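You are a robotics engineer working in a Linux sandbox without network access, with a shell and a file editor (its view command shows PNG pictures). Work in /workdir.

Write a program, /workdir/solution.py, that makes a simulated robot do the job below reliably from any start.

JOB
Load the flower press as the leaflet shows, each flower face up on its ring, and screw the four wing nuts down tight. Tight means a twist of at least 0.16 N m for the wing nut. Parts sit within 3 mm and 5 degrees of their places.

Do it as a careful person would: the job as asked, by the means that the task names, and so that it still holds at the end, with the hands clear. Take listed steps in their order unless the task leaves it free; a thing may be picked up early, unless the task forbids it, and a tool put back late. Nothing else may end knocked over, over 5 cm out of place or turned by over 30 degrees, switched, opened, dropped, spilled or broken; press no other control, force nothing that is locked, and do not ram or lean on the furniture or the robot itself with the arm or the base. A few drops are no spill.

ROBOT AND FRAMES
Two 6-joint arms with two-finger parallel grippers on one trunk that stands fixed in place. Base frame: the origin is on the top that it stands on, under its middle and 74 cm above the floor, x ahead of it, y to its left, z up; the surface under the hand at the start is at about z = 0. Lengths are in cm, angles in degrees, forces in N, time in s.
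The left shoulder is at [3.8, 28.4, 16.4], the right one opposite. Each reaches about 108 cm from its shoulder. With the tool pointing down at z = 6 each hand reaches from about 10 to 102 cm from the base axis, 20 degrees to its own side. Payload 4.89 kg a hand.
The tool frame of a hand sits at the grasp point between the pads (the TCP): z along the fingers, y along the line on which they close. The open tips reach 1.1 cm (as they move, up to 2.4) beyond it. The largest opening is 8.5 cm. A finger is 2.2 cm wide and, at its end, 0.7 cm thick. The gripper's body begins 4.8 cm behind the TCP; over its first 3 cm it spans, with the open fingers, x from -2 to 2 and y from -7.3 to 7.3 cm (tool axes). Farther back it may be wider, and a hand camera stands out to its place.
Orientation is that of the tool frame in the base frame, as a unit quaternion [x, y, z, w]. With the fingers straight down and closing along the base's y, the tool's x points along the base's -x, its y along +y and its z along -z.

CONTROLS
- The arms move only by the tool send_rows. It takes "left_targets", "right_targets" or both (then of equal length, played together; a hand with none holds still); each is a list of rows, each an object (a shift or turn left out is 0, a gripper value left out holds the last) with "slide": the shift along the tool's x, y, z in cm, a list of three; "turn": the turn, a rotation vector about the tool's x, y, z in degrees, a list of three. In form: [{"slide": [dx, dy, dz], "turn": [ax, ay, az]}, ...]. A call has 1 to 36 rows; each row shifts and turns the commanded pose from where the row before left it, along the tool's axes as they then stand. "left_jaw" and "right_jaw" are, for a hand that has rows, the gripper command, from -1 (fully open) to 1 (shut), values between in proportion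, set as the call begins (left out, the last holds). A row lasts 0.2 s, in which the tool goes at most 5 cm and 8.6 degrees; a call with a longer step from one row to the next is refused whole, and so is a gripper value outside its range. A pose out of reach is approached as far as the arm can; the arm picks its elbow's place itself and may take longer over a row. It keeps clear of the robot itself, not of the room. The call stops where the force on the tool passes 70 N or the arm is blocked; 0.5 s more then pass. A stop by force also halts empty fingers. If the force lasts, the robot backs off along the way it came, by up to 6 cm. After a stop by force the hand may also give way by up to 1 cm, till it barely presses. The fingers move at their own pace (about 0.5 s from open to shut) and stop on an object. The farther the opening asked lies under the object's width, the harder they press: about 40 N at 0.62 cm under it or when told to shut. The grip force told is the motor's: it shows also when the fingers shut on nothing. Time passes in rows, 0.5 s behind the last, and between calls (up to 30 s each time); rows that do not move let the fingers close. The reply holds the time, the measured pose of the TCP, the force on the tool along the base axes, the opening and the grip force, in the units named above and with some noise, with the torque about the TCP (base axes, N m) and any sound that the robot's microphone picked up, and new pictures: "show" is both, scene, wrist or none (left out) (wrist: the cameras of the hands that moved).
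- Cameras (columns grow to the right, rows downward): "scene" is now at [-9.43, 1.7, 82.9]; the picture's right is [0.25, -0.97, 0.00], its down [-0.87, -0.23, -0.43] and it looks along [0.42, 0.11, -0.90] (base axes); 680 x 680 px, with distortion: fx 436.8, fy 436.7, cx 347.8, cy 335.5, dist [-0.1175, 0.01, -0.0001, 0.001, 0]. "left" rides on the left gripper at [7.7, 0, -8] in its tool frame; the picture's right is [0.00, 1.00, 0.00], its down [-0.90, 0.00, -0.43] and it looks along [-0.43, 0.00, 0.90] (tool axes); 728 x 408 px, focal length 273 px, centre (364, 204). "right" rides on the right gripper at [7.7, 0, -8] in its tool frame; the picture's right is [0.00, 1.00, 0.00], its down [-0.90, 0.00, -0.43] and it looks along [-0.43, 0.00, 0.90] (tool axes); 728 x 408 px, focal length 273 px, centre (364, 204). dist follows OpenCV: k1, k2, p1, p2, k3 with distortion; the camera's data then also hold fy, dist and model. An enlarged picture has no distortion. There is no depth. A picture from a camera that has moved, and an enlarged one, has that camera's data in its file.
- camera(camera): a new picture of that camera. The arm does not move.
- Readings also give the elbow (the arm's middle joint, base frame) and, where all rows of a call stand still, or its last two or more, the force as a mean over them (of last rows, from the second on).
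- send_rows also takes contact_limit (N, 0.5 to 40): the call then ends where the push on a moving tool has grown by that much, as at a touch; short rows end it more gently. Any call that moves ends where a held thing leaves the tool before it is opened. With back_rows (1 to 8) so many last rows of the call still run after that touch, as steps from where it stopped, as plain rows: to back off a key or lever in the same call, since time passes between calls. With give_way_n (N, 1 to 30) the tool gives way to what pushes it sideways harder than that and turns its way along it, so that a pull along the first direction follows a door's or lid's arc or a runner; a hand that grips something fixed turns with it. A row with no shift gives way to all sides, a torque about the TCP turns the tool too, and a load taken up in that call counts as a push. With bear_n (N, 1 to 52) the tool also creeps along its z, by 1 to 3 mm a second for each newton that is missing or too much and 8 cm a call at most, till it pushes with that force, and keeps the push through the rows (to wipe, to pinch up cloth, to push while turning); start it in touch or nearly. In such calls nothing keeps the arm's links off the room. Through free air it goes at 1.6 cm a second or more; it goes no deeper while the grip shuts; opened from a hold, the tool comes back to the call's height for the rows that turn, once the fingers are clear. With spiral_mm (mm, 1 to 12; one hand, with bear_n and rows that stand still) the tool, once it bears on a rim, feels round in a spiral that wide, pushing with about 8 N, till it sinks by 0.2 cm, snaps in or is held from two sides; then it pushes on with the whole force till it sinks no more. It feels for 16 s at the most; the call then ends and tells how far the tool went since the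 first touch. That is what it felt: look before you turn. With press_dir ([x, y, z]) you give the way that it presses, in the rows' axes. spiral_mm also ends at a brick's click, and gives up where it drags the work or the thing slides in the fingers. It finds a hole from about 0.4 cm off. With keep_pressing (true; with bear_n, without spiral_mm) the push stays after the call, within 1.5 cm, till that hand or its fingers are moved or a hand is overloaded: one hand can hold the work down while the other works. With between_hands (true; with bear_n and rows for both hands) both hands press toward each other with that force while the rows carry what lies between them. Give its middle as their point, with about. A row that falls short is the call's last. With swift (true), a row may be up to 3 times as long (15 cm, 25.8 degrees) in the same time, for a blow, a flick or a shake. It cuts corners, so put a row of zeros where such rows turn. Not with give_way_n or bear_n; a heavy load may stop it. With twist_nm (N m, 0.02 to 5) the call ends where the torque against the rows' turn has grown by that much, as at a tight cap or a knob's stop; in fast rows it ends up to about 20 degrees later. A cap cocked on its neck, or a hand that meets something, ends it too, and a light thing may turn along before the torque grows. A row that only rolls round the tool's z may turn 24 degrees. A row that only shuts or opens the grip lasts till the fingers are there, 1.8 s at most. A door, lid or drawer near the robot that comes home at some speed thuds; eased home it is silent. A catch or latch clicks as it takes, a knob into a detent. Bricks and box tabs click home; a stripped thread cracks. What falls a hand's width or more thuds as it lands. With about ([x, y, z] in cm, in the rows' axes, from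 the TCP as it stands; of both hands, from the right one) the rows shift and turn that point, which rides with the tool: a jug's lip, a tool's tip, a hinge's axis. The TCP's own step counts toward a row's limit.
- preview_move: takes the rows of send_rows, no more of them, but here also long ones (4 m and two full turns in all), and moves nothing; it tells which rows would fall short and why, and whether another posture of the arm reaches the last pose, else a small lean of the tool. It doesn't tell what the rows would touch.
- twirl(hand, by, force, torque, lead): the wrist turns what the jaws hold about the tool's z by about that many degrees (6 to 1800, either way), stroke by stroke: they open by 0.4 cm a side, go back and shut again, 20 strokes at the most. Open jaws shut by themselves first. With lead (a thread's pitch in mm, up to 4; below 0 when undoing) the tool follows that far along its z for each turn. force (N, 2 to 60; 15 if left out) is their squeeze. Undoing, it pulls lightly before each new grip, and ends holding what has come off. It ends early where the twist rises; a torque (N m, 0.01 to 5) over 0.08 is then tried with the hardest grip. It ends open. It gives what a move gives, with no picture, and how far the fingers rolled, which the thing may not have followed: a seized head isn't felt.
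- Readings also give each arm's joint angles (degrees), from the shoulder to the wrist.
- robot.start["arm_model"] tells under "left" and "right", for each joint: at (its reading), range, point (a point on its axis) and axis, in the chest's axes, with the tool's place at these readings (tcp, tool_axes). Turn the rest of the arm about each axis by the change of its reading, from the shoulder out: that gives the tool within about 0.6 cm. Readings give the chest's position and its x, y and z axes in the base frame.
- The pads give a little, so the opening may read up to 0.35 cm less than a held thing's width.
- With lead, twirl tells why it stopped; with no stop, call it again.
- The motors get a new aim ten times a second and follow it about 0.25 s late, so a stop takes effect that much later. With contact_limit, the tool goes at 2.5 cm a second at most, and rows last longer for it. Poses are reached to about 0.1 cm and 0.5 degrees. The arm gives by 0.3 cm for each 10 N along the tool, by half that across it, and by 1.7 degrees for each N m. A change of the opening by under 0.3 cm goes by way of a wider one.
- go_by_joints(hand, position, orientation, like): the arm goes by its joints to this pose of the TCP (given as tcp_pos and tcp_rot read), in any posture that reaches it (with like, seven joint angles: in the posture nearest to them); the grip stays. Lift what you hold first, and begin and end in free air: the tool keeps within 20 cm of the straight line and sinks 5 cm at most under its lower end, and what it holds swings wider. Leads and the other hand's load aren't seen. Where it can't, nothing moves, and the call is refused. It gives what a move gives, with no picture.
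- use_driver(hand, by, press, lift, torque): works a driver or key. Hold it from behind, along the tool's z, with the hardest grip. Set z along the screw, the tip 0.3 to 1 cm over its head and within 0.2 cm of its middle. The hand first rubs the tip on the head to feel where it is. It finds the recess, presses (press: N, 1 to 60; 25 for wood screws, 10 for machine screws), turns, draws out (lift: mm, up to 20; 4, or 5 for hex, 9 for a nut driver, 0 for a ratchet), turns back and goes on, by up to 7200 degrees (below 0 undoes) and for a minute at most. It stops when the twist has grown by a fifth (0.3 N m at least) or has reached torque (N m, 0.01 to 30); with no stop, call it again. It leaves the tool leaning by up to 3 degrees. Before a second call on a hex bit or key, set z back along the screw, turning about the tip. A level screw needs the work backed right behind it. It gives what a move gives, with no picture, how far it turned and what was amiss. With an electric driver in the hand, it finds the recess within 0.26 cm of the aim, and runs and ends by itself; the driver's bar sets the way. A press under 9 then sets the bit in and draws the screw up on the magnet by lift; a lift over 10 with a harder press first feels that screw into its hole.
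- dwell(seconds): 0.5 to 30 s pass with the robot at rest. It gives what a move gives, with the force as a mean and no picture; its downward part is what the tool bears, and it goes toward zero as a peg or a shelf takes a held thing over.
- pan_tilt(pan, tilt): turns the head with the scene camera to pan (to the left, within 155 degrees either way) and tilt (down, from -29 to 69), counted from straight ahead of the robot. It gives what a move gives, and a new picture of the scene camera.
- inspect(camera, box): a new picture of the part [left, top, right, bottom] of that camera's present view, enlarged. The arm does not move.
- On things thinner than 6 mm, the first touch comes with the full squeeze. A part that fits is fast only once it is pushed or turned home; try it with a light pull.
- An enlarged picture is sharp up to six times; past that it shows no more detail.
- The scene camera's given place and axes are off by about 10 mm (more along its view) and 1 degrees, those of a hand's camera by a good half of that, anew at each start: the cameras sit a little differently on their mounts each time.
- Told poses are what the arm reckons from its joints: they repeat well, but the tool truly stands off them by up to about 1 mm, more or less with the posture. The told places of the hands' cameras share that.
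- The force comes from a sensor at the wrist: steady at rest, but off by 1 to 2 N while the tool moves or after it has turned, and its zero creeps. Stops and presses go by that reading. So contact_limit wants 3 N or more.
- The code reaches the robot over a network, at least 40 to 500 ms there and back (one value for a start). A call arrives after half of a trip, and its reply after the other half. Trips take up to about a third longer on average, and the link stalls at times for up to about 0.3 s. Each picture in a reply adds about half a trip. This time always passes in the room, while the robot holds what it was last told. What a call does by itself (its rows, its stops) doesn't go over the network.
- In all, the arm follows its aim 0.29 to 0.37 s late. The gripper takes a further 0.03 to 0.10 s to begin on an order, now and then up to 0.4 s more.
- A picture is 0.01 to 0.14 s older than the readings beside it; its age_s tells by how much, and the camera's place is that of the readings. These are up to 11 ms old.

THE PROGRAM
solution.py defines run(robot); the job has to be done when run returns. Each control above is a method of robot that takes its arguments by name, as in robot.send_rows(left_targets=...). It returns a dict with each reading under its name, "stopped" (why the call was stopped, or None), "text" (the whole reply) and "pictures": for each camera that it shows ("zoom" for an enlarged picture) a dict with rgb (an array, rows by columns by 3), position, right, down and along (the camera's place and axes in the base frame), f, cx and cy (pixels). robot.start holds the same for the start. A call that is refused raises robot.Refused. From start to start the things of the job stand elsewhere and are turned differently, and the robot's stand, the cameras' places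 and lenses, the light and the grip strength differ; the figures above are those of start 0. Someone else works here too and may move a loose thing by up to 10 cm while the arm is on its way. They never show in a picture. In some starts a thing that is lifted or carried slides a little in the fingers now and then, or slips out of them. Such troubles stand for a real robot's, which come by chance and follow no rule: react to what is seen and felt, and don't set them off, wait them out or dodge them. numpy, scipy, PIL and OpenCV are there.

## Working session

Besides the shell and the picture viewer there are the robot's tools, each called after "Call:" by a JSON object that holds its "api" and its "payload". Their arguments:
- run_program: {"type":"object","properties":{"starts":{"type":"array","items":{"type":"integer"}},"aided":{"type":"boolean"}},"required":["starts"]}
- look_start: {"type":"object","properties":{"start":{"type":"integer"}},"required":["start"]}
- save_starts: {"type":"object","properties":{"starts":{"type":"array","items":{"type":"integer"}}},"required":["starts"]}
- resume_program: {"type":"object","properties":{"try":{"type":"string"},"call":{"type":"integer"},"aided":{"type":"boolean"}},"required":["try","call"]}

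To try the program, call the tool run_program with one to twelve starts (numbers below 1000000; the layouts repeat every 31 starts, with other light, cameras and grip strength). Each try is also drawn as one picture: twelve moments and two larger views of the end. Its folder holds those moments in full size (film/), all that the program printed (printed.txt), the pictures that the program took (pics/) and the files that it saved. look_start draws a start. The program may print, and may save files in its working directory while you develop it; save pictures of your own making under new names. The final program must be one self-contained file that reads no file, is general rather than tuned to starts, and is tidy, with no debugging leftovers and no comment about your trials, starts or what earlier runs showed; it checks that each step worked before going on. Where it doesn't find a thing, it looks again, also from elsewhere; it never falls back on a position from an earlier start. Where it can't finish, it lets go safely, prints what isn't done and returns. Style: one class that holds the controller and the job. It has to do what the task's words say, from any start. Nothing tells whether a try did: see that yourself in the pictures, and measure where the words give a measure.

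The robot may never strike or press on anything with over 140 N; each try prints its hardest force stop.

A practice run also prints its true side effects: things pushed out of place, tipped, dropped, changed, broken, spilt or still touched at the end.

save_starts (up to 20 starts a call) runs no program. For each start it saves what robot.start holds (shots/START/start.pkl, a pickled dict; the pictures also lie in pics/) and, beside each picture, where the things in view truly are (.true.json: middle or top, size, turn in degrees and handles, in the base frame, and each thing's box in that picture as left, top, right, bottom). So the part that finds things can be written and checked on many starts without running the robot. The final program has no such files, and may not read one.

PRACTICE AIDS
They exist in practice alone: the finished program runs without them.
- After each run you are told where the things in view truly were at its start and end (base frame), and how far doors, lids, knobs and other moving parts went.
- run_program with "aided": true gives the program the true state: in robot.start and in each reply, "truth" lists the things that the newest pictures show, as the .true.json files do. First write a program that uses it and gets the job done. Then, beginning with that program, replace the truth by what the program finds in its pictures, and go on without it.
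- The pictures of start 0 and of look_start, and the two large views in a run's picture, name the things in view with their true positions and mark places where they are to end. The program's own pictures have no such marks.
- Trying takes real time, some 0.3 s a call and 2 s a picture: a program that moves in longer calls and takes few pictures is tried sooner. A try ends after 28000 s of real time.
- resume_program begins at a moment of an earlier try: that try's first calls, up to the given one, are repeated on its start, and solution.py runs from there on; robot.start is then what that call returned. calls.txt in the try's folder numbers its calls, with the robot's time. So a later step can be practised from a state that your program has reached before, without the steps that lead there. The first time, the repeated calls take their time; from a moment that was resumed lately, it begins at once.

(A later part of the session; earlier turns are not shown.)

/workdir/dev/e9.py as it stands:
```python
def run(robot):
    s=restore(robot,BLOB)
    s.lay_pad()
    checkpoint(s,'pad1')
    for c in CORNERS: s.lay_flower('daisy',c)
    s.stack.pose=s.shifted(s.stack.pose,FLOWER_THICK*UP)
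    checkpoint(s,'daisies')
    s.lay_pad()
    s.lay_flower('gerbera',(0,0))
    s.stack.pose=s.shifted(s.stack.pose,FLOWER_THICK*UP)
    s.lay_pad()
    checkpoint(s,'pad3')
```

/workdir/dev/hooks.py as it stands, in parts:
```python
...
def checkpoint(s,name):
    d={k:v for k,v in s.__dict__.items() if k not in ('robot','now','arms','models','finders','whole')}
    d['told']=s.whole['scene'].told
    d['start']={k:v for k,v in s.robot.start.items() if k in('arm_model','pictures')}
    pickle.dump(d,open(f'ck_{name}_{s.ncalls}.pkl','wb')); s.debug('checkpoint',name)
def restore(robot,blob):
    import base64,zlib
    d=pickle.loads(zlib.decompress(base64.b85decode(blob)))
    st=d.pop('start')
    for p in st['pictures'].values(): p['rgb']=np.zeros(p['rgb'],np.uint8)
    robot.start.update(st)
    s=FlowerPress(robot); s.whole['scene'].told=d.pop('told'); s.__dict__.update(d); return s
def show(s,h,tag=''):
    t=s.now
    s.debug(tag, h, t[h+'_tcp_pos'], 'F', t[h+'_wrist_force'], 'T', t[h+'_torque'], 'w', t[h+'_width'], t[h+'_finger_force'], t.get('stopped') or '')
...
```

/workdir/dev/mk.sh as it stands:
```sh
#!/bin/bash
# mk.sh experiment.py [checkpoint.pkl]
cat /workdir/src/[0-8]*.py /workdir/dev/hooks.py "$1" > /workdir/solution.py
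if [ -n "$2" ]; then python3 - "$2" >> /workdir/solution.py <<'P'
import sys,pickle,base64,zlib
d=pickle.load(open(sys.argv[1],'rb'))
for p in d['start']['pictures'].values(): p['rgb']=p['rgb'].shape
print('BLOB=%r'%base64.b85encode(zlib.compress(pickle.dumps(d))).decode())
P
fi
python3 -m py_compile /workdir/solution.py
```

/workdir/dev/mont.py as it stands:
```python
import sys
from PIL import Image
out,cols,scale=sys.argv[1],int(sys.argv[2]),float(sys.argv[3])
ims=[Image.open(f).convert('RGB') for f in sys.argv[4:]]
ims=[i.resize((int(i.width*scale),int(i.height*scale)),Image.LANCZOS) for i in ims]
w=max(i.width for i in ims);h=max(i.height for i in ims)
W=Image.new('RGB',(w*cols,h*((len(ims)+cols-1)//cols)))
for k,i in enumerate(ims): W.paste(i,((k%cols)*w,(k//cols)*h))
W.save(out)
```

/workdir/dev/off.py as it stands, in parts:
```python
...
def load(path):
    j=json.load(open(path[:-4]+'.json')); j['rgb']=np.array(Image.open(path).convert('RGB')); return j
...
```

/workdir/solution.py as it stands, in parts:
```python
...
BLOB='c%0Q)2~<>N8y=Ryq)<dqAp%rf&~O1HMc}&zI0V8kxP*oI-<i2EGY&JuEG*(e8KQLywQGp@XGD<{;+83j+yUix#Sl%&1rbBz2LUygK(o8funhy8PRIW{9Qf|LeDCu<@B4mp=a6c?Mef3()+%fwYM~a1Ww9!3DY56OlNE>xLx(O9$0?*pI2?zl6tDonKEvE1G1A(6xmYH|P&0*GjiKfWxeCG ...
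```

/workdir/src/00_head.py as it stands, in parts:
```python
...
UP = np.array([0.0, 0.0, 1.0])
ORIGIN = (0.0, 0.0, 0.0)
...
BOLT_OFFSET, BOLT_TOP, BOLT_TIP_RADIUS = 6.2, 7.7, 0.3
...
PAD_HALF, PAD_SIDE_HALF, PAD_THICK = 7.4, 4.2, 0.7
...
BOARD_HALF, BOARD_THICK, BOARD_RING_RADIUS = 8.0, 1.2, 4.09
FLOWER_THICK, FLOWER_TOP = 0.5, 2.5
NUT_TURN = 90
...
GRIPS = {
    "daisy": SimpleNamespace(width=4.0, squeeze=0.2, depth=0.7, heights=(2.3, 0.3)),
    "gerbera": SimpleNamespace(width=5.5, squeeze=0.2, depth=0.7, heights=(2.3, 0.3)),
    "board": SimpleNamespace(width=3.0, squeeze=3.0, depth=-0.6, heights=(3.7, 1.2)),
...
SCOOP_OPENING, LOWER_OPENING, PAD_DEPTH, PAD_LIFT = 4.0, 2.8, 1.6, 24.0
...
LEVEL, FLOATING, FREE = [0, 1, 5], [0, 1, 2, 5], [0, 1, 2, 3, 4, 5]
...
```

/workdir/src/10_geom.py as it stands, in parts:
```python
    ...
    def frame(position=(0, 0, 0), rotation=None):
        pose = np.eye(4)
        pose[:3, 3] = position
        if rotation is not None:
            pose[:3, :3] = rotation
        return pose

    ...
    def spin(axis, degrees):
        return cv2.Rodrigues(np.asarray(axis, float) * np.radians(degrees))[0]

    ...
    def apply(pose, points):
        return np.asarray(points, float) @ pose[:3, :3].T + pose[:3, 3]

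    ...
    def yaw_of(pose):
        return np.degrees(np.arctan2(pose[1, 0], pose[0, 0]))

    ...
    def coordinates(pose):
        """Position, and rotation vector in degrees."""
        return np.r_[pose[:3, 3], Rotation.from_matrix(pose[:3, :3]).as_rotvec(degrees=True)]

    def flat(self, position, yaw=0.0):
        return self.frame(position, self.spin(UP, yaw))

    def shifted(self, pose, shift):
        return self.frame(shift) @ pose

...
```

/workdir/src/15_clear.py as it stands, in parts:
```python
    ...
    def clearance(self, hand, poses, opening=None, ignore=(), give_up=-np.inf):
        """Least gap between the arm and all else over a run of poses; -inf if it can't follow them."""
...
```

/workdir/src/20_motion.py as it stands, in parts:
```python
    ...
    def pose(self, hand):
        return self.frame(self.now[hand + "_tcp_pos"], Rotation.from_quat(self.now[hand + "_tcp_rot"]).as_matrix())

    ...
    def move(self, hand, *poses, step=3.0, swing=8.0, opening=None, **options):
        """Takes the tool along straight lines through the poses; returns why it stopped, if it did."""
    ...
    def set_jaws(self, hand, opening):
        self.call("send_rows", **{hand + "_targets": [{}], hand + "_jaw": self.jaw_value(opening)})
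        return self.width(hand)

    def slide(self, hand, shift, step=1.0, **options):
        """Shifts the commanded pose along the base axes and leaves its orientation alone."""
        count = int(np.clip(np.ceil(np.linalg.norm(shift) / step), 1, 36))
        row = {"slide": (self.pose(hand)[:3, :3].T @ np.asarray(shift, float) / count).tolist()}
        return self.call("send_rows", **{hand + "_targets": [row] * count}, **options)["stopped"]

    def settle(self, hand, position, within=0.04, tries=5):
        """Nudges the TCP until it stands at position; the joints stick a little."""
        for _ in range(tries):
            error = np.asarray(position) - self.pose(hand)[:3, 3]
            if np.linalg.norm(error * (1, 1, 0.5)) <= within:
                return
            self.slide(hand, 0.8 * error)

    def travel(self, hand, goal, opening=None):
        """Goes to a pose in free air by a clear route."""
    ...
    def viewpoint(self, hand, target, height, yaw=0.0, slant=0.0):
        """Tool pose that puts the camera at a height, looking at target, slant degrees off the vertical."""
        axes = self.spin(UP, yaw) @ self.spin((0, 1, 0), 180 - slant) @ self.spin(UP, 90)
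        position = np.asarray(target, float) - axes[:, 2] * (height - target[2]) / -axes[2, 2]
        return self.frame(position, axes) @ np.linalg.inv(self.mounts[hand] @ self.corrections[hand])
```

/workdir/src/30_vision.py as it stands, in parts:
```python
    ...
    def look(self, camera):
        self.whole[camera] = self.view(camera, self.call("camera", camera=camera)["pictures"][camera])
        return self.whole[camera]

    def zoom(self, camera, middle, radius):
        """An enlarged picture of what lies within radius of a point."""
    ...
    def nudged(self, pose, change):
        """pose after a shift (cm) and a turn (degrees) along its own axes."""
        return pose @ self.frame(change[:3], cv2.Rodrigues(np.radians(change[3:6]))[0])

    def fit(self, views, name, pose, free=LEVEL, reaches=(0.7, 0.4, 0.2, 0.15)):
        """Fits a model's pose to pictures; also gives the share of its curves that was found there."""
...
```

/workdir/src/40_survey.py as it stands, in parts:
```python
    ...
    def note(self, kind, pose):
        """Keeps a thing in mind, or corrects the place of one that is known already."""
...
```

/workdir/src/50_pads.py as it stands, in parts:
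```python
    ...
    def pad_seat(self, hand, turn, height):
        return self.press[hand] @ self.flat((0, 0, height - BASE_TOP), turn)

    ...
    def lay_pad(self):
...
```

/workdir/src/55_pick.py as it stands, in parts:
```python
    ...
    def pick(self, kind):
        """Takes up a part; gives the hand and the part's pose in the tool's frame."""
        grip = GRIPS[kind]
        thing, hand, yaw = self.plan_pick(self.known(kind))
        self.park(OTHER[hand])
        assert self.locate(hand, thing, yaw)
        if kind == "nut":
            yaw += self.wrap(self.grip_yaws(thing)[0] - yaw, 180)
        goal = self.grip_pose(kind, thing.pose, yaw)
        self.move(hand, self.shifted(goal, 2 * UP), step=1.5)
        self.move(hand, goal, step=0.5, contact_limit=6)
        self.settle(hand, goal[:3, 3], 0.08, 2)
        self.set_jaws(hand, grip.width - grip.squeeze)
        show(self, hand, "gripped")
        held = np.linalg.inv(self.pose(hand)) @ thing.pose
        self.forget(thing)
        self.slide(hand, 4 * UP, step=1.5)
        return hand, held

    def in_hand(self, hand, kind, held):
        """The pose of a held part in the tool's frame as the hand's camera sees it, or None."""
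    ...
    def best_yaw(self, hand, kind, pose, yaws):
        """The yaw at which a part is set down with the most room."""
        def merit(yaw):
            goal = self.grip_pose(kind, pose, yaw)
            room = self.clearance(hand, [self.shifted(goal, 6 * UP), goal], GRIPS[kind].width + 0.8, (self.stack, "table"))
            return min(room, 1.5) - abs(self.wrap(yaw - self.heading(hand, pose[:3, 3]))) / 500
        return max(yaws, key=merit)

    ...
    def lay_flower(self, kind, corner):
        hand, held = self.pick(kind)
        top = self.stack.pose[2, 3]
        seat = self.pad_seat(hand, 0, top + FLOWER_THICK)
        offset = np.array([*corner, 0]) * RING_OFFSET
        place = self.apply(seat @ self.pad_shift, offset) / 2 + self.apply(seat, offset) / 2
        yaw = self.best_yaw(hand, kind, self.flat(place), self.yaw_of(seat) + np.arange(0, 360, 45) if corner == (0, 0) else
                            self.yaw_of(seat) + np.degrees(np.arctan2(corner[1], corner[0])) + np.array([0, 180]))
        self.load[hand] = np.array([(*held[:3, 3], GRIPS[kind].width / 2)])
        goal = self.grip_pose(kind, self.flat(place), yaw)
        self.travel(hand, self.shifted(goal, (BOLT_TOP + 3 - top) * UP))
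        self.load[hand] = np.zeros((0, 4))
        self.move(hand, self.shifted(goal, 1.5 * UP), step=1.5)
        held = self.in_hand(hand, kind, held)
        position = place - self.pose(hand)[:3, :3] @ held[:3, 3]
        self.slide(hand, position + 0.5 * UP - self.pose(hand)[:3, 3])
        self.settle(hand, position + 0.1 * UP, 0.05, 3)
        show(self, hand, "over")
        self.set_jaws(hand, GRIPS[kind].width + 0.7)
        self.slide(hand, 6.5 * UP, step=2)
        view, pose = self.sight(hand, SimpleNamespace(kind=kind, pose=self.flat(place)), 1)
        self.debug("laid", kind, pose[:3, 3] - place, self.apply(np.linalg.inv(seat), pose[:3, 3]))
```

Call:
{"api": "resume_program", "payload": {"try": "runs/014_start0", "call": 53, "aided": true}}

```text
start 0: the program ran to its end; ended at 505 s after 315 calls; force stops 0; side effects: none; picture: runs/022_start0/film.png
truly, at the start (base frame, cm): blotter pad middle [25.0, 32.4, 2.9], turned -75.0 degrees; blotter pad middle [25.8, 52.3, 2.9], turned -108.0 degrees; blotter pad middle [48.2, 42.5, 2.9], turned -101.0 degrees; daisy head middle [46.7, 19.1, 2.3], turned -91.0 degrees; daisy head middle [46.5, 11.9, 2.3], turned -91.0 degrees; daisy head middle [46.4, 4.7, 2.3], turned -91.0 degrees; daisy head middle [46.2, -2.5, 2.3], turned -91.0 degrees; gerbera head middle [46.1, -10.5, 2.3], turned -91.0 degrees; press top board middle [24.1, -7.6, 4.6], turned -68.0 degrees; washer middle [25.0, -22.2, 1.9], turned -90.0 degrees; washer middle [30.0, -22.2, 1.9], turned -90.0 degrees; washer middle [35.0, -22.2, 1.9], turned -90.0 degrees; washer middle [40.0, -22.2, 1.9], turned -90.0 degrees; wing nut middle [43.5, -34.9, 1.0], turned 174.0 degrees; wing nut middle [53.5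, -26.6, 1.0], turned -13.0 degrees; wing nut middle [10.9, -22.8, 1.0], turned 160.0 degrees
truly, at the end (base frame, cm): blotter pad middle [25.0, 32.4, 2.9], turned -75.0 degrees; blotter pad middle [25.8, 52.3, 2.9], turned -108.0 degrees; daisy head middle [46.7, 18.6, 2.3], turned -91.0 degrees; daisy head middle [46.6, 11.4, 2.3], turned -90.0 degrees; daisy head middle [46.4, 4.3, 2.3], turned -92.0 degrees; daisy head middle [45.3, -1.1, 1.9], turned -106.0 degrees; gerbera head middle [46.1, -11.0, 2.3], turned -92.0 degrees; press top board middle [24.1, -7.6, 4.6], turned -68.0 degrees; washer middle [25.0, -22.2, 1.9], turned -90.0 degrees; washer middle [30.0, -22.2, 1.9], turned -90.0 degrees; washer middle [35.0, -22.2, 1.9], turned -90.0 degrees; washer middle [40.0, -22.2, 1.9], turned -90.0 degrees; wing nut middle [43.5, -34.9, 1.0], turned 174.0 degrees; wing nut middle [53.5, -26.6, 1.0], turned -13.0 degrees; wing nut middle [10.9, -22.8, 1.0], turned 160.0 degrees; wing nut middle [38.0, -36.2, 1.0], turned -63.0 degrees
(4.18, 3.86) 3.93/1.8>3.93/1.6 z3.5 t1; 3.93/1.2>3.93/1.6 z3.5 t1; 3.85/4.2>3.85/4.4 z3.4 t1; 3.93/0.7>3.93/0.7 z3.5 t1; 3.85/4.4>3.85/4.4 z3.4 t0; 3.93/0.5>3.93/0.3 z3.4 t0; 3.95/0.9>3.95/1.3 z3.5 t0; 3.93/1.6>3.93/2.1 z3.4 t1; 3.93/1.2>3.93/0.7 z3.4 t1; 3.93/0.3>3.93/0.9 z3.5 t0;
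(4.22, 3.9) 3.95/0.8>3.95/0.8 z3.5 t1; 3.95/0.5>3.95/0.3 z3.5 t1; 4.00/0.6>4.00/0.5 z3.5 t0; 3.93/1.5>3.93/1.1 z3.5 t1; 3.95/1.4>3.95/0.7 z3.4 t1; 3.95/0.1>3.95/0.7 z3.5 t0; 3.95/0.8>3.95/0.7 z3.5 t1; 4.00/0.7>4.00/0.5 z3.5 t0; 3.93/1.5>3.93/0.7 z3.5 t0; 3.95/1.2>3.95/1.1 z3.5 t0;
(4.26, 3.94) 3.95/1.1>3.95/0.9 z3.5 t0; 4.00/0.3>3.95/0.5 z3.4 t0; 4.00/0.6>4.00/0.0 z3.5 t1; 3.95/0.0>3.95/0.0 z2.3 t0; 4.00/0.1>4.00/0.6 z3.5 t1; 4.00/0.0>4.00/0.4 z3.5 t0; 4.00/0.1>4.00/0.1 z2.3 t0; 4.00/0.0>4.00/0.0 z2.3 t0; 4.00/0.0>4.00/0.1 z2.3 t0; 4.00/0.5>4.00/0.2 z3.4 t0;
(3.92,) 3.93/0.4>3.93/1.1 z3.5 t1; 3.95/0.5>3.95/0.6 z3.5 t1; 3.95/1.2>3.95/1.0 z3.4 t1; 4.00/1.0>4.00/1.0 z3.5 t4; 3.95/0.0>3.95/0.0 z3.4 t0; 3.95/0.2>3.95/0.2 z2.3 t0; 4.00/1.1>3.95/0.0 z2.1 t33; 3.93/0.5>3.87/0.1 z2.0 t29; 3.95/1.5>3.93/0.2 z1.9 t27; 3.95/0.0>3.95/0.0 z1.9 t25;
(5.72, 5.4) 5.43/0.1>5.43/0.4 z3.2 t1; 5.43/0.0>5.43/0.1 z2.3 t0; 5.43/0.3>5.43/0.6 z3.5 t0; 5.43/0.2>5.43/0.1 z2.3 t0; 5.43/0.1>5.43/0.0 z2.3 t0; 5.43/0.1>5.43/0.0 z3.2 t2; 5.43/0.1>5.43/0.2 z3.2 t2; 5.43/0.0>5.43/0.1 z2.3 t0; 5.43/0.4>5.43/0.4 z3.4 t0; 5.49/0.1>5.49/0.6 z3.4 t1;
```

```bash
cd /workdir
python3 - <<'E'
import re
p='/workdir/src/00_head.py'; t=open(p).read()
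t=t.replace('''"daisy": SimpleNamespace(width=4.0, squeeze=0.2, depth=0.7, heights=(2.3, 0.3)),
    "gerbera": SimpleNamespace(width=5.5, squeeze=0.2, depth=0.7, heights=(2.3, 0.3)),''','''"daisy": SimpleNamespace(width=4.0, squeeze=0.11, depth=0.5, heights=(2.3, 0.3)),
    "gerbera": SimpleNamespace(width=5.45, squeeze=0.11, depth=0.5, heights=(2.3, 0.3)),''')
t=t.replace("FLOWER_THICK, FLOWER_TOP = 0.5, 2.5","FLOWER_THICK, HEART_HEIGHT, FLOWER_TOP = 0.5, 0.3, 2.3")
open(p,'w').write(t)
p='/workdir/src/55_pick.py'; t=open(p).read()
t=t.replace('''        self.move(hand, self.shifted(goal, 2 * UP), step=1.5)
        self.move(hand, goal, step=0.5, contact_limit=6)
        self.settle(hand, goal[:3, 3], 0.08, 2)
''','''        self.move(hand, self.shifted(goal, 2 * UP), step=1.5, opening=grip.width + 0.6)
        self.move(hand, goal, step=0.5, contact_limit=6)
        self.settle(hand, goal[:3, 3], 0.08, 2)
        self.set_jaws(hand, grip.width + 0.22)
''')
t=t.replace("seat = self.pad_seat(hand, 0, top + FLOWER_THICK)","seat = self.pad_seat(hand, 0, top + HEART_HEIGHT)")
t=t.replace('''        self.slide(hand, position + 0.5 * UP - self.pose(hand)[:3, 3])
        self.settle(hand, position + 0.1 * UP, 0.05, 3)''','''        self.slide(hand, position + 0.7 * UP - self.pose(hand)[:3, 3])
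        self.settle(hand, position + 0.3 * UP, 0.05, 3)''')
open(p,'w').write(t)
E
dev/mk.sh dev/e9.py runs/014_start0/ck_survey_53.pkl
```

```text
(no output)
```

Call:
{"api": "resume_program", "payload": {"try": "runs/014_start0", "call": 53}}

```text
start 0: the program ran to its end; ended at 341 s after 141 calls; force stops 0; side effects: none; picture: runs/023_start0/film.png
truly, at the start (base frame, cm): blotter pad middle [25.0, 32.4, 2.9], turned -75.0 degrees; blotter pad middle [25.8, 52.3, 2.9], turned -108.0 degrees; blotter pad middle [48.2, 42.5, 2.9], turned -101.0 degrees; daisy head middle [46.7, 19.1, 2.3], turned -91.0 degrees; daisy head middle [46.5, 11.9, 2.3], turned -91.0 degrees; daisy head middle [46.4, 4.7, 2.3], turned -91.0 degrees; daisy head middle [46.2, -2.5, 2.3], turned -91.0 degrees; gerbera head middle [46.1, -10.5, 2.3], turned -91.0 degrees; press top board middle [24.1, -7.6, 4.6], turned -68.0 degrees; washer middle [25.0, -22.2, 1.9], turned -90.0 degrees; washer middle [30.0, -22.2, 1.9], turned -90.0 degrees; washer middle [35.0, -22.2, 1.9], turned -90.0 degrees; washer middle [40.0, -22.2, 1.9], turned -90.0 degrees; wing nut middle [43.5, -34.9, 1.0], turned 174.0 degrees; wing nut middle [53.5, -26.6, 1.0], turned -13.0 degrees; wing nut middle [10.9, -22.8, 1.0], turned 160.0 degrees
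truly, at the end (base frame, cm): blotter pad middle [30.3, 13.0, 4.5], turned -90.0 degrees; blotter pad middle [30.5, 12.7, 2.2], turned -90.0 degrees; blotter pad middle [30.5, 12.8, 3.3], turned 90.0 degrees; press top board middle [24.1, -7.6, 4.6], turned -68.0 degrees; washer middle [25.0, -22.2, 1.9], turned -90.0 degrees; washer middle [30.0, -22.2, 1.9], turned -90.0 degrees; washer middle [35.0, -22.2, 1.9], turned -90.0 degrees; washer middle [40.0, -22.2, 1.9], turned -90.0 degrees; wing nut middle [43.5, -34.9, 1.0], turned 174.0 degrees; wing nut middle [53.5, -26.6, 1.0], turned -13.0 degrees; wing nut middle [10.9, -22.8, 1.0], turned 160.0 degrees; wing nut middle [38.0, -36.2, 1.0], turned -63.0 degrees; peg board middle [46.4, 4.3, 1.0], turned -91.0 degrees; leaflet middle [63.2, 4.7, 13.3], turned -95.0 degrees; short rose middle [18.2, -89.0, 5.5], turned 110.0 degrees; short rose middle [18.4, -96.6, 5.5], turned -170.0 degrees
-0.2, 0.9, 0.9] T [-0.14, -0.02, 0.0] w 3.93 1.1 
[253s #142] sight daisy 1.0 [27.49 15.86  2.8 ] 0.0
[253s #142] laid daisy [-0.05  0.1   0.  ] [-2.96  2.9   0.  ]
[253s #142] checkpoint daisies
[253s #142] plan 0.929 left [48.21 42.49] 1 0 -90.07
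[257s #144] close 0.956 [48.16 42.32  3.2   0.    0.   79.03]
[263s #148] pinched 0.73
[276s #152] head sees 0.956 free: [-0.03 -0.07  0.1   0.41  0.3   0.15]
[276s #152] grip change [ 0.74 -0.18 -0.   -0.    0.   -0.06] 
[280s #154] down left [30.68, 20.6, 10.98] F [-0.4, 0.7, -0.9] T [-0.11, -0.01, 0.04] w 0.68 39.4 
[280s #155] head sees 0.956 free: [-0.03 -0.07  0.12  0.32  0.26  0.11]
[280s #155] grip change [-0.01  0.03 -0.    0.    0.    0.08] 
[281s #156] down left [30.58, 20.44, 9.76] F [-0.4, 2.2, 2.0] T [0.12, 0.07, -0.15] w 0.68 39.7 
[281s #156] tips [-6.53  0.16 -0.35]
[288s #160] head sees 0.956 free: [-0.07 -0.02  0.13  0.04 -0.38 -0.02]
[288s #160] laid [ 0.   -0.22  0.    0.    0.   -0.06] 
[295s #162] sight gerbera 0.472 [ 46.03 -10.55   2.5 ] 0.0
[295s #162] sight gerbera 0.5 [ 46.01 -10.53   2.3 ] 0.0
[295s #162] sight gerbera 1.0 [ 45.93 -10.6    0.3 ] 0.0
[297s #164] sight gerbera 0.5 [ 46.55 -11.58   0.3 ] 0.0
[297s #164] sight gerbera 0.889 [ 46.   -10.58   2.3 ] 0.0
[297s #164] locate gerbera [ 45.95 -10.56   2.36] miss 0.032
[302s #168] gripped left [45.96, -10.61, 3.67] F [0.1, 0.3, 0.6] T [-0.05, 0.01, 0.01] w 5.41 0.0 
[307s #172] in hand gerbera 0.944 [-0.02  0.01 -0.    0.   -0.   -0.  ]
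[309s #174] over left [30.47, 12.81, 5.73] F [0.5, -0.1, 0.3] T [0.01, 0.08, 0.0] w 5.41 0.1 
[312s #177] sight gerbera 0.75 [30.5  12.85  4.  ] 0.0
[312s #177] laid gerbera [0.05 0.01 0.  ] [ 0.05 -0.1   0.  ]
[312s #177] plan 1.282 left [25.04 32.49] 1 180 179.93
[318s #179] close 0.972 [25.04 32.46  3.2   0.    0.   14.88]
[324s #183] pinched 0.68
[330s #186] head sees 0.956 free: [ 0.02  0.02  0.14 -0.11  0.38 -0.02]
[330s #186] grip change [-0.15  0.08  0.    0.    0.    0.48] 
[332s #188] down left [37.32, 12.92, 11.81] F [0.3, -0.9, -0.2] T [0.05, 0.0, -0.12] w 0.68 39.8 
[332s #189] head sees 0.956 free: [ 0.02  0.02  0.2  -0.12  0.48 -0.02]
[332s #189] grip change [ 0.    0.02  0.    0.   -0.   -0.03] 
[334s #190] down left [37.15, 13.03, 10.58] F [1.3, -1.3, 0.9] T [-0.03, -0.09, 0.1] w 0.68 39.5 
[334s #190] tips [-5.65 -0.05 -0.35]
[341s #194] head sees 0.956 free: [-0.05 -0.01  0.09  0.06 -0.44 -0.02]
[341s #194] laid [-0.27 -0.    0.    0.    0.    0.18] 
[341s #194] checkpoint pad3
```

View /workdir/runs/023_start0/film.png

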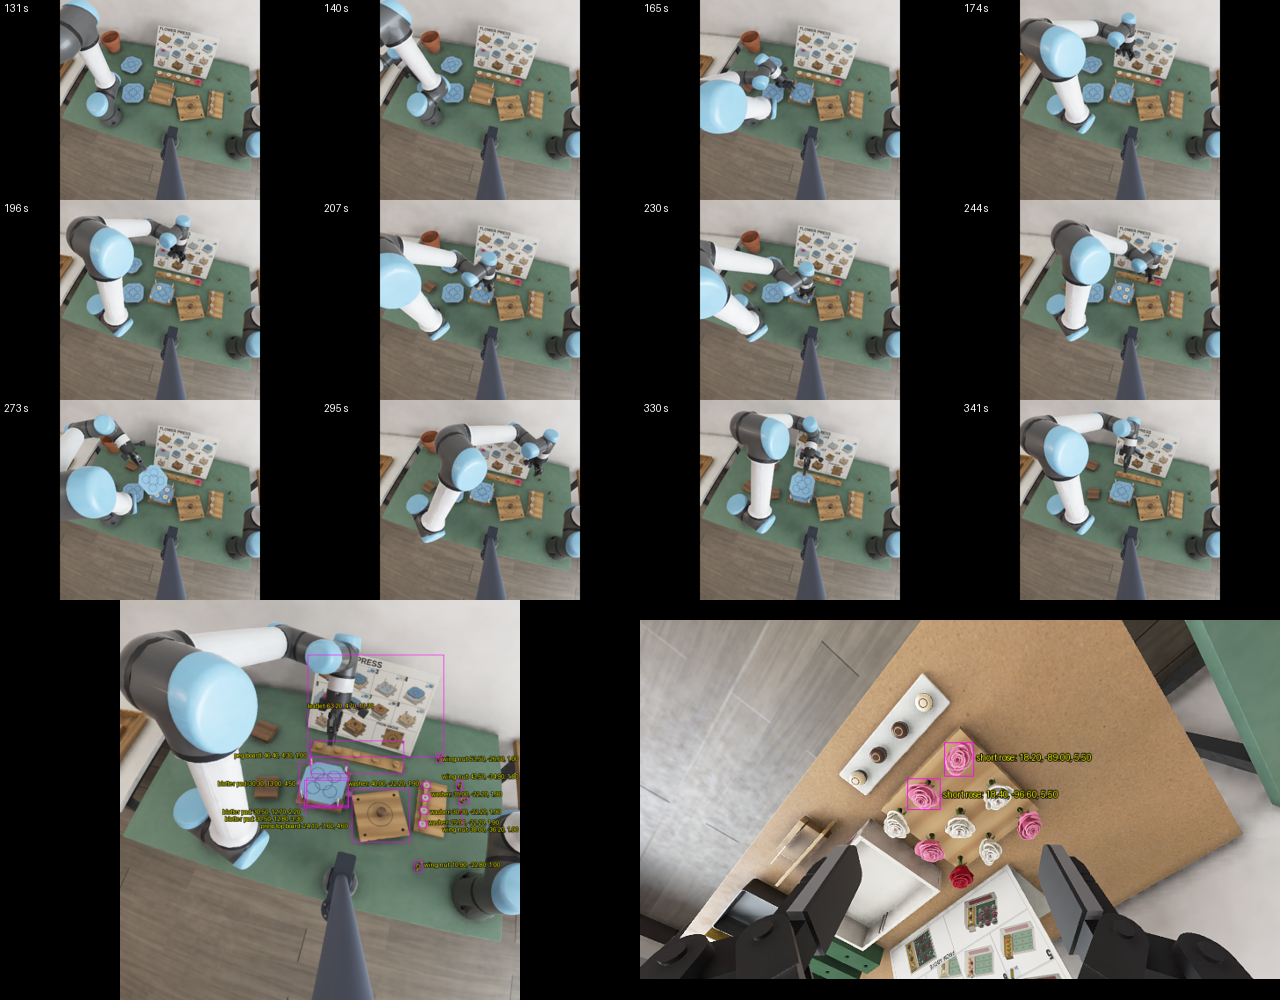

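```bash
cd /workdir; ls runs/023_start0 runs/023_start0/pics | grep -v json | tr '\n' ' '; grep -E "laid|grip change|gripped|tips" runs/023_start0/printed.txt
```

```text
runs/023_start0: calls.txt ck_daisies_142.pkl ck_pad1_71.pkl ck_pad3_194.pkl film film.png pics printed.txt solution.py  runs/023_start0/pics: 072_zoom.png 074_zoom.png 084_zoom.png 087_zoom.png 093_zoom.png 096_zoom.png 098_zoom.png 107_zoom.png 114_zoom.png 117_zoom.png 119_zoom.png 128_zoom.png 133_zoom.png 135_zoom.png 137_zoom.png 147_zoom.png 153_zoom.png 155_zoom.png 157_zoom.png 166_zoom.png 171_zoom.png 174_zoom.png 183_zoom.png 186_zoom.png 191_zoom.png 194_zoom.png 196_zoom.png 204_zoom.png 210_zoom.png 212_zoom.png 220_zoom.png 223_zoom.png 228_zoom.png [154s #63] grip change [ 0.03 -0.06 -0.   -0.   -0.    0.21] 
[158s #66] grip change [ 0.    0.04 -0.    0.   -0.   -0.02] 
[159s #67] tips [-5.83  0.04 -0.35]
[166s #71] laid [-0.   -0.25  0.    0.    0.   -0.28] 
[180s #79] gripped left [46.68, 19.01, 4.07] F [0.0, 0.2, -0.2] T [-0.02, 0.01, 0.0] w 3.93 1.3 
[192s #90] laid daisy [ 0.03 -0.05  0.  ] [2.95 2.73 0.  ]
[202s #98] gripped left [46.49, 11.85, 4.07] F [0.4, -0.6, 0.3] T [0.09, 0.06, 0.0] w 3.95 0.6 
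[211s #107] laid daisy [-0.04 -0.03  0.  ] [ 2.87 -3.07  0.  ]
[222s #116] gripped left [46.34, 4.71, 3.99] F [0.1, 0.7, -0.5] T [-0.11, 0.01, 0.01] w 3.95 0.7 
[234s #125] laid daisy [ 0.09 -0.08  0.  ] [-2.84 -3.11  0.  ]
[244s #133] gripped left [46.1, -2.52, 4.07] F [-0.4, 0.2, 0.5] T [-0.02, -0.05, 0.0] w 3.93 1.5 
[253s #142] laid daisy [-0.05  0.1   0.  ] [-2.96  2.9   0.  ]
[276s #152] grip change [ 0.74 -0.18 -0.   -0.    0.   -0.06] 
[280s #155] grip change [-0.01  0.03 -0.    0.    0.    0.08] 
[281s #156] tips [-6.53  0.16 -0.35]
[288s #160] laid [ 0.   -0.22  0.    0.    0.   -0.06] 
[302s #168] gripped left [45.96, -10.61, 3.67] F [0.1, 0.3, 0.6] T [-0.05, 0.01, 0.01] w 5.41 0.0 
[312s #177] laid gerbera [0.05 0.01 0.  ] [ 0.05 -0.1   0.  ]
[330s #186] grip change [-0.15  0.08  0.    0.    0.    0.48] 
[332s #189] grip change [ 0.    0.02  0.    0.   -0.   -0.03] 
[334s #190] tips [-5.65 -0.05 -0.35]
[341s #194] laid [-0.27 -0.    0.    0.    0.    0.18] 
```

```bash
cd /workdir; sed -n 54,72p runs/023_start0/calls.txt; cat > dev/e12.py <<'E'
def run(robot):
    s=restore(robot,BLOB)
    mv=s.move; sj=s.set_jaws; st={}
    def meas(tag,lift):
        seat=st['seat']
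        exp=s.nudged(seat,(PAD_HALF,0,0,0,lift,0))@s.frame((-PAD_HALF,0,PAD_THICK))
        v=s.zoom('scene',exp[:3,3],10)
        p,sh=s.fit([v],'pad',exp,[0,1,4,5]); p,sh=s.fit([v],'pad',p,FREE,(0.2,0.15))
        rel=np.linalg.inv(seat)@p
        far=s.apply(rel,(PAD_HALF,0,-PAD_THICK))
        print(tag,round(sh,2),'far edge',far-(PAD_HALF,0,0),'rot',s.coordinates(rel)[3:],s.now['left_wrist_force'],[(t['centre'],t['tilt']) for t in s.now.get('truth',[]) if t['name']=='blotter pad' and abs(t['centre'][0]-31)<3])
    pp=s.plan_pad
    def plan(*a):
        p=pp(*a); st['seat']=p.seat; return p
    s.plan_pad=plan
    def set_jaws(h,w):
        if w==LOWER_OPENING: meas('before',24)
        r=sj(h,w)
        if w==LOWER_OPENING: meas('opened',20)
        return r
    def move(h,*poses,**k):
        if len(poses)==8 and k.get('step')==0.4:
            for p,l in zip(poses,(19,14,10,7,4.5,2.5,1.7,0)):
                mv(h,p,**k); meas(l,l)
            return
        return mv(h,*poses,**k)
    s.move=move; s.set_jaws=set_jaws
    s.lay_pad()
E
dev/mk.sh dev/e12.py runs/014_start0/ck_survey_53.pkl
```

```text
54 136.8 s send_rows
55 136.8 s inspect
56 138.2 s send_rows
57 139.9 s send_rows
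58 142.0 s send_rows
59 143.2 s send_rows
60 144.7 s send_rows
61 153.2 s send_rows
62 154.1 s send_rows
63 154.1 s inspect
64 155.4 s send_rows
65 157.8 s send_rows
66 157.9 s inspect
67 159.3 s send_rows
68 160.3 s send_rows
69 164.8 s send_rows
70 166.3 s send_rows
71 166.3 s inspect
72 173.8 s send_rows
```

Call:
{"api": "resume_program", "payload": {"try": "runs/014_start0", "call": 53, "aided": true}}

```text
start 0: the program ran to its end; ended at 172 s after 35 calls; force stops 0; side effects: none; picture: runs/024_start0/film.png
truly, at the start (base frame, cm): blotter pad middle [25.0, 32.4, 2.9], turned -75.0 degrees; blotter pad middle [25.8, 52.3, 2.9], turned -108.0 degrees; blotter pad middle [48.2, 42.5, 2.9], turned -101.0 degrees; daisy head middle [46.7, 19.1, 2.3], turned -91.0 degrees; daisy head middle [46.5, 11.9, 2.3], turned -91.0 degrees; daisy head middle [46.4, 4.7, 2.3], turned -91.0 degrees; daisy head middle [46.2, -2.5, 2.3], turned -91.0 degrees; gerbera head middle [46.1, -10.5, 2.3], turned -91.0 degrees; press top board middle [24.1, -7.6, 4.6], turned -68.0 degrees; washer middle [25.0, -22.2, 1.9], turned -90.0 degrees; washer middle [30.0, -22.2, 1.9], turned -90.0 degrees; washer middle [35.0, -22.2, 1.9], turned -90.0 degrees; washer middle [40.0, -22.2, 1.9], turned -90.0 degrees; wing nut middle [43.5, -34.9, 1.0], turned 174.0 degrees; wing nut middle [53.5, -26.6, 1.0], turned -13.0 degrees; wing nut middle [10.9, -22.8, 1.0], turned 160.0 degrees
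truly, at the end (base frame, cm): blotter pad middle [25.0, 32.4, 2.9], turned -75.0 degrees; blotter pad middle [30.5, 12.7, 2.2], turned -90.0 degrees; blotter pad middle [48.2, 42.5, 2.9], turned -101.0 degrees; daisy head middle [46.7, 19.1, 2.3], turned -91.0 degrees; daisy head middle [46.5, 11.9, 2.3], turned -91.0 degrees; daisy head middle [46.4, 4.7, 2.3], turned -91.0 degrees; daisy head middle [46.2, -2.5, 2.3], turned -91.0 degrees; gerbera head middle [46.1, -10.5, 2.3], turned -91.0 degrees; press top board middle [24.1, -7.6, 4.6], turned -68.0 degrees; washer middle [25.0, -22.2, 1.9], turned -90.0 degrees; washer middle [30.0, -22.2, 1.9], turned -90.0 degrees; washer middle [35.0, -22.2, 1.9], turned -90.0 degrees; washer middle [40.0, -22.2, 1.9], turned -90.0 degrees; wing nut middle [43.5, -34.9, 1.0], turned 174.0 degrees; wing nut middle [53.5, -26.6, 1.0], turned -13.0 degrees; wing nut middle [10.9, -22.8, 1.0], turned 160.0 degrees
[131s #53] plan 1.101 left [25.9  52.34] 1 180 -90.07
[137s #55] close 0.978 [25.88 52.44  3.2   0.    0.   72.22]
[143s #59] pinched 0.73
[154s #63] head sees 0.956 free: [-0.03 -0.08  0.13  0.32  0.22  0.11]
[154s #63] grip change [ 0.44 -0.5  -0.    0.    0.   -2.37] [([25.0, 32.4, 2.9], -75.0, 0), ([30.0, 12.4, 12.1], -93.0, 25)]
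[158s #65] down left [30.6, 20.35, 10.18] F [0.3, -1.0, 0.4] T [0.17, 0.03, -0.03] w 0.68 39.7 
[158s #66] head sees 0.961 free: [-0.02 -0.03  0.06  0.35  0.19  0.1 ]
[158s #66] grip change [-0.02  0.05 -0.   -0.    0.   -0.03] [([25.0, 32.4, 2.9], -75.0, 0), ([30.5, 12.5, 6.7], -90.0, 24)]
[160s #67] down left [30.52, 20.19, 8.94] F [-2.0, 2.9, 0.9] T [-0.04, 0.06, -0.15] w 0.68 39.6 
[160s #67] tips [-6.24  0.19 -0.35]
before 0.96 far edge [-0.13 -0.02  0.34] rot [ 0.58 24.14  0.02] [-2.0, 2.9, 0.9] [([30.5, 12.3, 5.4], 24)]
opened 0.96 far edge [-0.13 -0.12  0.09] rot [ 0.49 20.86 -0.35] [0.2, 0.7, -0.8] [([30.5, 12.5, 4.7], 21)]
19 0.96 far edge [-0.03 -0.08  0.03] rot [ 0.49 19.36 -0.44] [0.3, 0.8, -0.6] [([30.5, 12.5, 4.6], 19)]
14 0.96 far edge [ 0.06 -0.09  0.02] rot [ 0.51 13.95 -0.46] [0.6, 0.6, -0.1] [([30.5, 12.6, 3.9], 14)]
10 0.96 far edge [ 0.16 -0.13  0.1 ] rot [ 0.46  9.74 -0.44] [0.5, 0.2, 0.4] [([30.5, 12.7, 3.4], 10)]
7 0.94 far edge [ 0.21 -0.11  0.08] rot [ 0.47  6.46 -0.45] [0.7, 0.3, 0.2] [([30.5, 12.7, 3.0], 6)]
4.5 0.95 far edge [ 0.24 -0.11  0.09] rot [ 0.44  3.43 -0.31] [0.8, 0.4, 0.6] [([30.5, 12.7, 2.6], 3)]
2.5 0.96 far edge [ 0.26 -0.11  0.1 ] rot [ 0.43  0.05 -0.42] [0.3, -1.3, 1.2] [([30.5, 12.7, 2.2], 0)]
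1.7 0.96 far edge [ 0.26 -0.11  0.1 ] rot [ 0.43  0.05 -0.41] [0.5, -0.8, 0.5] [([30.5, 12.7, 2.2], 0)]
0 0.96 far edge [ 0.24 -0.07  0.04] rot [ 0.42  0.07 -0.4 ] [0.5, -0.3, -0.3] [([30.5, 12.7, 2.2], 0)]
[172s #88] head sees 0.956 free: [-0.03 -0.01  0.05  0.07 -0.42 -0.01]
[172s #88] laid [ 0.   -0.23  0.    0.    0.   -0.38] [([25.0, 32.4, 2.9], -75.0, 0), ([30.5, 12.7, 2.2], -90.0, 0)]
```

```bash
cd /workdir; cat > dev/e13.py <<'E'
def run(robot):
    s=restore(robot,BLOB); h='left'
    c=s.stack.pose[:3,3]
    P=s.press[h]
    for yaw in (-90,0):
        g=s.viewpoint(h,np.array([*c[:2],3]),14,yaw,55)
        print(s.clearance(h,[g]))
        try: s.travel(h,g)
        except RuntimeError as e: print(e); continue
        s.look(h)
        print([(t['name'],s.apply(np.linalg.inv(P),t['centre']).round(2).tolist(),t['tilt']) for t in s.now['truth'] if abs(t['centre'][0]-31)<7 and abs(t['centre'][1]-13)<7])
    print(P[:3,3],s.press['right'][:3,3])
E
dev/mk.sh dev/e13.py runs/023_start0/ck_pad3_194.pkl
```

```text
(no output)
```

Call:
{"api": "resume_program", "payload": {"try": "runs/023_start0", "call": 194, "aided": true}}

```text
start 0: the program ran to its end; ended at 353 s after 4 calls; force stops 0; side effects: none; picture: runs/025_start0/film.png
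truly, at the start (base frame, cm): blotter pad middle [25.0, 32.4, 2.9], turned -75.0 degrees; blotter pad middle [25.8, 52.3, 2.9], turned -108.0 degrees; blotter pad middle [48.2, 42.5, 2.9], turned -101.0 degrees; daisy head middle [46.7, 19.1, 2.3], turned -91.0 degrees; daisy head middle [46.5, 11.9, 2.3], turned -91.0 degrees; daisy head middle [46.4, 4.7, 2.3], turned -91.0 degrees; daisy head middle [46.2, -2.5, 2.3], turned -91.0 degrees; gerbera head middle [46.1, -10.5, 2.3], turned -91.0 degrees; press top board middle [24.1, -7.6, 4.6], turned -68.0 degrees; washer middle [25.0, -22.2, 1.9], turned -90.0 degrees; washer middle [30.0, -22.2, 1.9], turned -90.0 degrees; washer middle [35.0, -22.2, 1.9], turned -90.0 degrees; washer middle [40.0, -22.2, 1.9], turned -90.0 degrees; wing nut middle [43.5, -34.9, 1.0], turned 174.0 degrees; wing nut middle [53.5, -26.6, 1.0], turned -13.0 degrees; wing nut middle [10.9, -22.8, 1.0], turned 160.0 degrees
truly, at the end (base frame, cm): blotter pad middle [30.3, 13.0, 4.0], turned -90.0 degrees; blotter pad middle [30.5, 12.7, 2.2], turned -90.0 degrees; blotter pad middle [30.6, 12.9, 3.3], turned 90.0 degrees; gerbera head middle [46.0, -10.5, 2.3], turned -93.0 degrees; press top board middle [24.1, -7.6, 4.6], turned -68.0 degrees; washer middle [25.0, -22.2, 1.9], turned -90.0 degrees; washer middle [30.0, -22.2, 1.9], turned -90.0 degrees; washer middle [35.0, -22.2, 1.9], turned -90.0 degrees; washer middle [40.0, -22.2, 1.9], turned -90.0 degrees; wing nut middle [43.5, -34.9, 1.0], turned 174.0 degrees; wing nut middle [53.5, -26.6, 1.0], turned -13.0 degrees; wing nut middle [10.9, -22.8, 1.0], turned 160.0 degrees; wing nut middle [38.0, -36.2, 1.0], turned -63.0 degrees; rest block middle [25.0, 32.4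, 1.3], turned -75.0 degrees; peg board middle [46.4, 4.3, 1.0], turned -91.0 degrees; short rose middle [18.2, -89.0, 5.5], turned 110.0 degrees
3.267775845033786
[('blotter pad', [-0.14, 0.05, 2.2], 0), ('blotter pad', [0.06, -0.25, 0.4], 0), ('blotter pad', [0.16, -0.05, 1.5], 0), ('daisy head', [2.95, 2.75, 0.9], 0), ('daisy head', [2.96, -3.05, 0.9], 0), ('daisy head', [-2.74, -3.06, 0.9], 0), ('daisy head', [-2.95, 2.94, 0.9], 0)]
3.2657463617282745
[('blotter pad', [-0.14, 0.05, 2.2], 0), ('blotter pad', [0.06, -0.25, 0.4], 0), ('blotter pad', [0.16, -0.05, 1.5], 0), ('daisy head', [2.95, 2.75, 0.9], 0), ('daisy head', [2.96, -3.05, 0.9], 0), ('daisy head', [-2.74, -3.06, 0.9], 0), ('daisy head', [-2.95, 2.94, 0.9], 0)]
[30.44 12.95  1.8 ] [30.65 12.92  1.8 ]
```

```bash
cd /workdir; cat > src/60_board.py <<'E'
    # ----------------------------------------------------------- top board

    def lay_board(self):
        hand, held = self.pick("board")
        held = self.in_hand(hand, "board", held)
        top = self.stack.pose[2, 3]
        seat = self.pad_seat(hand, 0, top + BOARD_THICK)
        turn = self.yaw_of(seat) + self.yaw_of(self.pose(hand) @ self.frame(rotation=self.spin((0, 1, 0), 180))) - self.yaw_of(self.pose(hand) @ held)
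        yaw = self.best_yaw(hand, "board", seat, turn + np.arange(0, 360, 90))
        seat = seat @ self.flat(ORIGIN, yaw - turn)
        spots = [(x, y, -BOARD_THICK / 2) for x, y in product(np.linspace(-7.2, 7.2, 7), repeat=2)]
        self.load[hand] = np.c_[self.apply(held, spots), np.full(len(spots), 1.1)]
        rise = BOLT_TOP - top
        self.travel(hand, self.shifted(seat, (rise + 2.5) * UP) @ np.linalg.inv(held))
        self.load[hand] = np.zeros((0, 4))
        held = self.in_hand(hand, "board", held)
        goal = self.shifted(seat, (rise + 0.3) * UP) @ np.linalg.inv(held)
        self.move(hand, goal, step=0.7, swing=2)
        self.settle(hand, goal[:3, 3])
        self.debug("error", self.coordinates(np.linalg.inv(self.shifted(seat, (rise + 0.3) * UP)) @ self.pose(hand) @ held))
        self.look(hand); self.zoom("scene", seat[:3, 3], 12)
        self.slide(hand, -(rise + 0.5) * UP, step=0.15, contact_limit=6)
        show(self, hand, "down")
        self.debug("error", self.coordinates(np.linalg.inv(seat) @ self.pose(hand) @ held))
        self.look(hand); self.zoom("scene", seat[:3, 3], 12)
        self.set_jaws(hand, 4.5)
        self.slide(hand, 7 * UP, step=2)
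        self.stack.pose = self.shifted(self.stack.pose, BOARD_THICK * UP)
E
cat > dev/e13.py <<'E'
def run(robot):
    s=restore(robot,BLOB)
    s.stack.pose=s.shifted(s.stack.pose,-FLOWER_THICK*UP)
    s.note('gerbera',s.flat((46,-10.5,2.3)))
    s.lay_board()
    checkpoint(s,'board')
E
dev/mk.sh dev/e13.py runs/023_start0/ck_pad3_194.pkl
```

```text
(no output)
```

Call:
{"api": "resume_program", "payload": {"try": "runs/023_start0", "call": 194}}

```text
start 0: the program ran to its end; ended at 372 s after 25 calls; force stops 0; side effects: none; picture: runs/026_start0/film.png
truly, at the start (base frame, cm): blotter pad middle [25.0, 32.4, 2.9], turned -75.0 degrees; blotter pad middle [25.8, 52.3, 2.9], turned -108.0 degrees; blotter pad middle [48.2, 42.5, 2.9], turned -101.0 degrees; daisy head middle [46.7, 19.1, 2.3], turned -91.0 degrees; daisy head middle [46.5, 11.9, 2.3], turned -91.0 degrees; daisy head middle [46.4, 4.7, 2.3], turned -91.0 degrees; daisy head middle [46.2, -2.5, 2.3], turned -91.0 degrees; gerbera head middle [46.1, -10.5, 2.3], turned -91.0 degrees; press top board middle [24.1, -7.6, 4.6], turned -68.0 degrees; washer middle [25.0, -22.2, 1.9], turned -90.0 degrees; washer middle [30.0, -22.2, 1.9], turned -90.0 degrees; washer middle [35.0, -22.2, 1.9], turned -90.0 degrees; washer middle [40.0, -22.2, 1.9], turned -90.0 degrees; wing nut middle [43.5, -34.9, 1.0], turned 174.0 degrees; wing nut middle [53.5, -26.6, 1.0], turned -13.0 degrees; wing nut middle [10.9, -22.8, 1.0], turned 160.0 degrees
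truly, at the end (base frame, cm): blotter pad middle [30.5, 12.7, 2.1], turned -90.0 degrees; gerbera head middle [46.0, -10.5, 2.3], turned -93.0 degrees; press top board middle [30.5, 13.0, 6.5], turned -90.0 degrees; washer middle [25.0, -22.2, 1.9], turned -90.0 degrees; washer middle [30.0, -22.2, 1.9], turned -90.0 degrees; washer middle [35.0, -22.2, 1.9], turned -90.0 degrees; washer middle [40.0, -22.2, 1.9], turned -90.0 degrees; wing nut middle [43.5, -34.9, 1.0], turned 174.0 degrees; wing nut middle [53.5, -26.6, 1.0], turned -13.0 degrees; wing nut middle [10.9, -22.8, 1.0], turned 160.0 degrees; wing nut middle [38.0, -36.2, 1.0], turned -63.0 degrees; peg board middle [46.4, 4.3, 1.0], turned -91.0 degrees; rest block middle [25.0, 32.4, 1.3], turned -75.0 degrees; short rose middle [18.2, -89.0, 5.5], turned 110.0 degrees; rest block middle [24.1, -7.6, 1.3], turned -68.0 degrees; short rose middle [18.4, -96.6, 5.5], turned -170.0 degrees
[346s #196] sight board 0.822 [24.05 -7.65  3.84] 21.962
[348s #198] sight board 0.934 [24.05 -7.63  3.85] 21.995
[348s #198] locate board [24.05 -7.65  3.82] miss 0.012
[353s #202] gripped left [24.05, -7.69, 6.69] F [-0.1, 0.4, 0.2] T [-0.05, -0.04, 0.01] w 2.96 39.7 
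[354s #204] in hand board 0.651 [-0.02 -0.    0.15  0.01  0.01 -0.  ]
[357s #206] in hand board 0.605 [-0.04 -0.02  0.02  0.21 -0.12 -0.08]
[363s #212] error [-0.01  0.03 -0.04  0.15  0.16  0.07]
[369s #215] down left [30.49, 12.96, 8.55] F [0.2, -0.1, -2.7] T [0.01, 0.01, -0.01] w 2.96 40.1 stopped in row 26 (left hand): the force on the tool changed by as much as was asked; the commanded pose now lies on the row's line, as far along as the tool got
[369s #215] error [-0.    0.02  0.13  0.25 -0.08  0.07]
[372s #219] checkpoint board
```

```bash
cd /workdir; P=runs/026_start0/pics; ls $P/*.png; python3 dev/mont.py /tmp/m.png 2 0.8 $(ls $P/*.png | tail -6)
```

```text
runs/026_start0/pics/230_zoom.png
runs/026_start0/pics/232_zoom.png
runs/026_start0/pics/234_zoom.png
runs/026_start0/pics/240_zoom.png
runs/026_start0/pics/242_zoom.png
runs/026_start0/pics/250_left.png
runs/026_start0/pics/251_zoom.png
runs/026_start0/pics/253_left.png
runs/026_start0/pics/254_zoom.png
```

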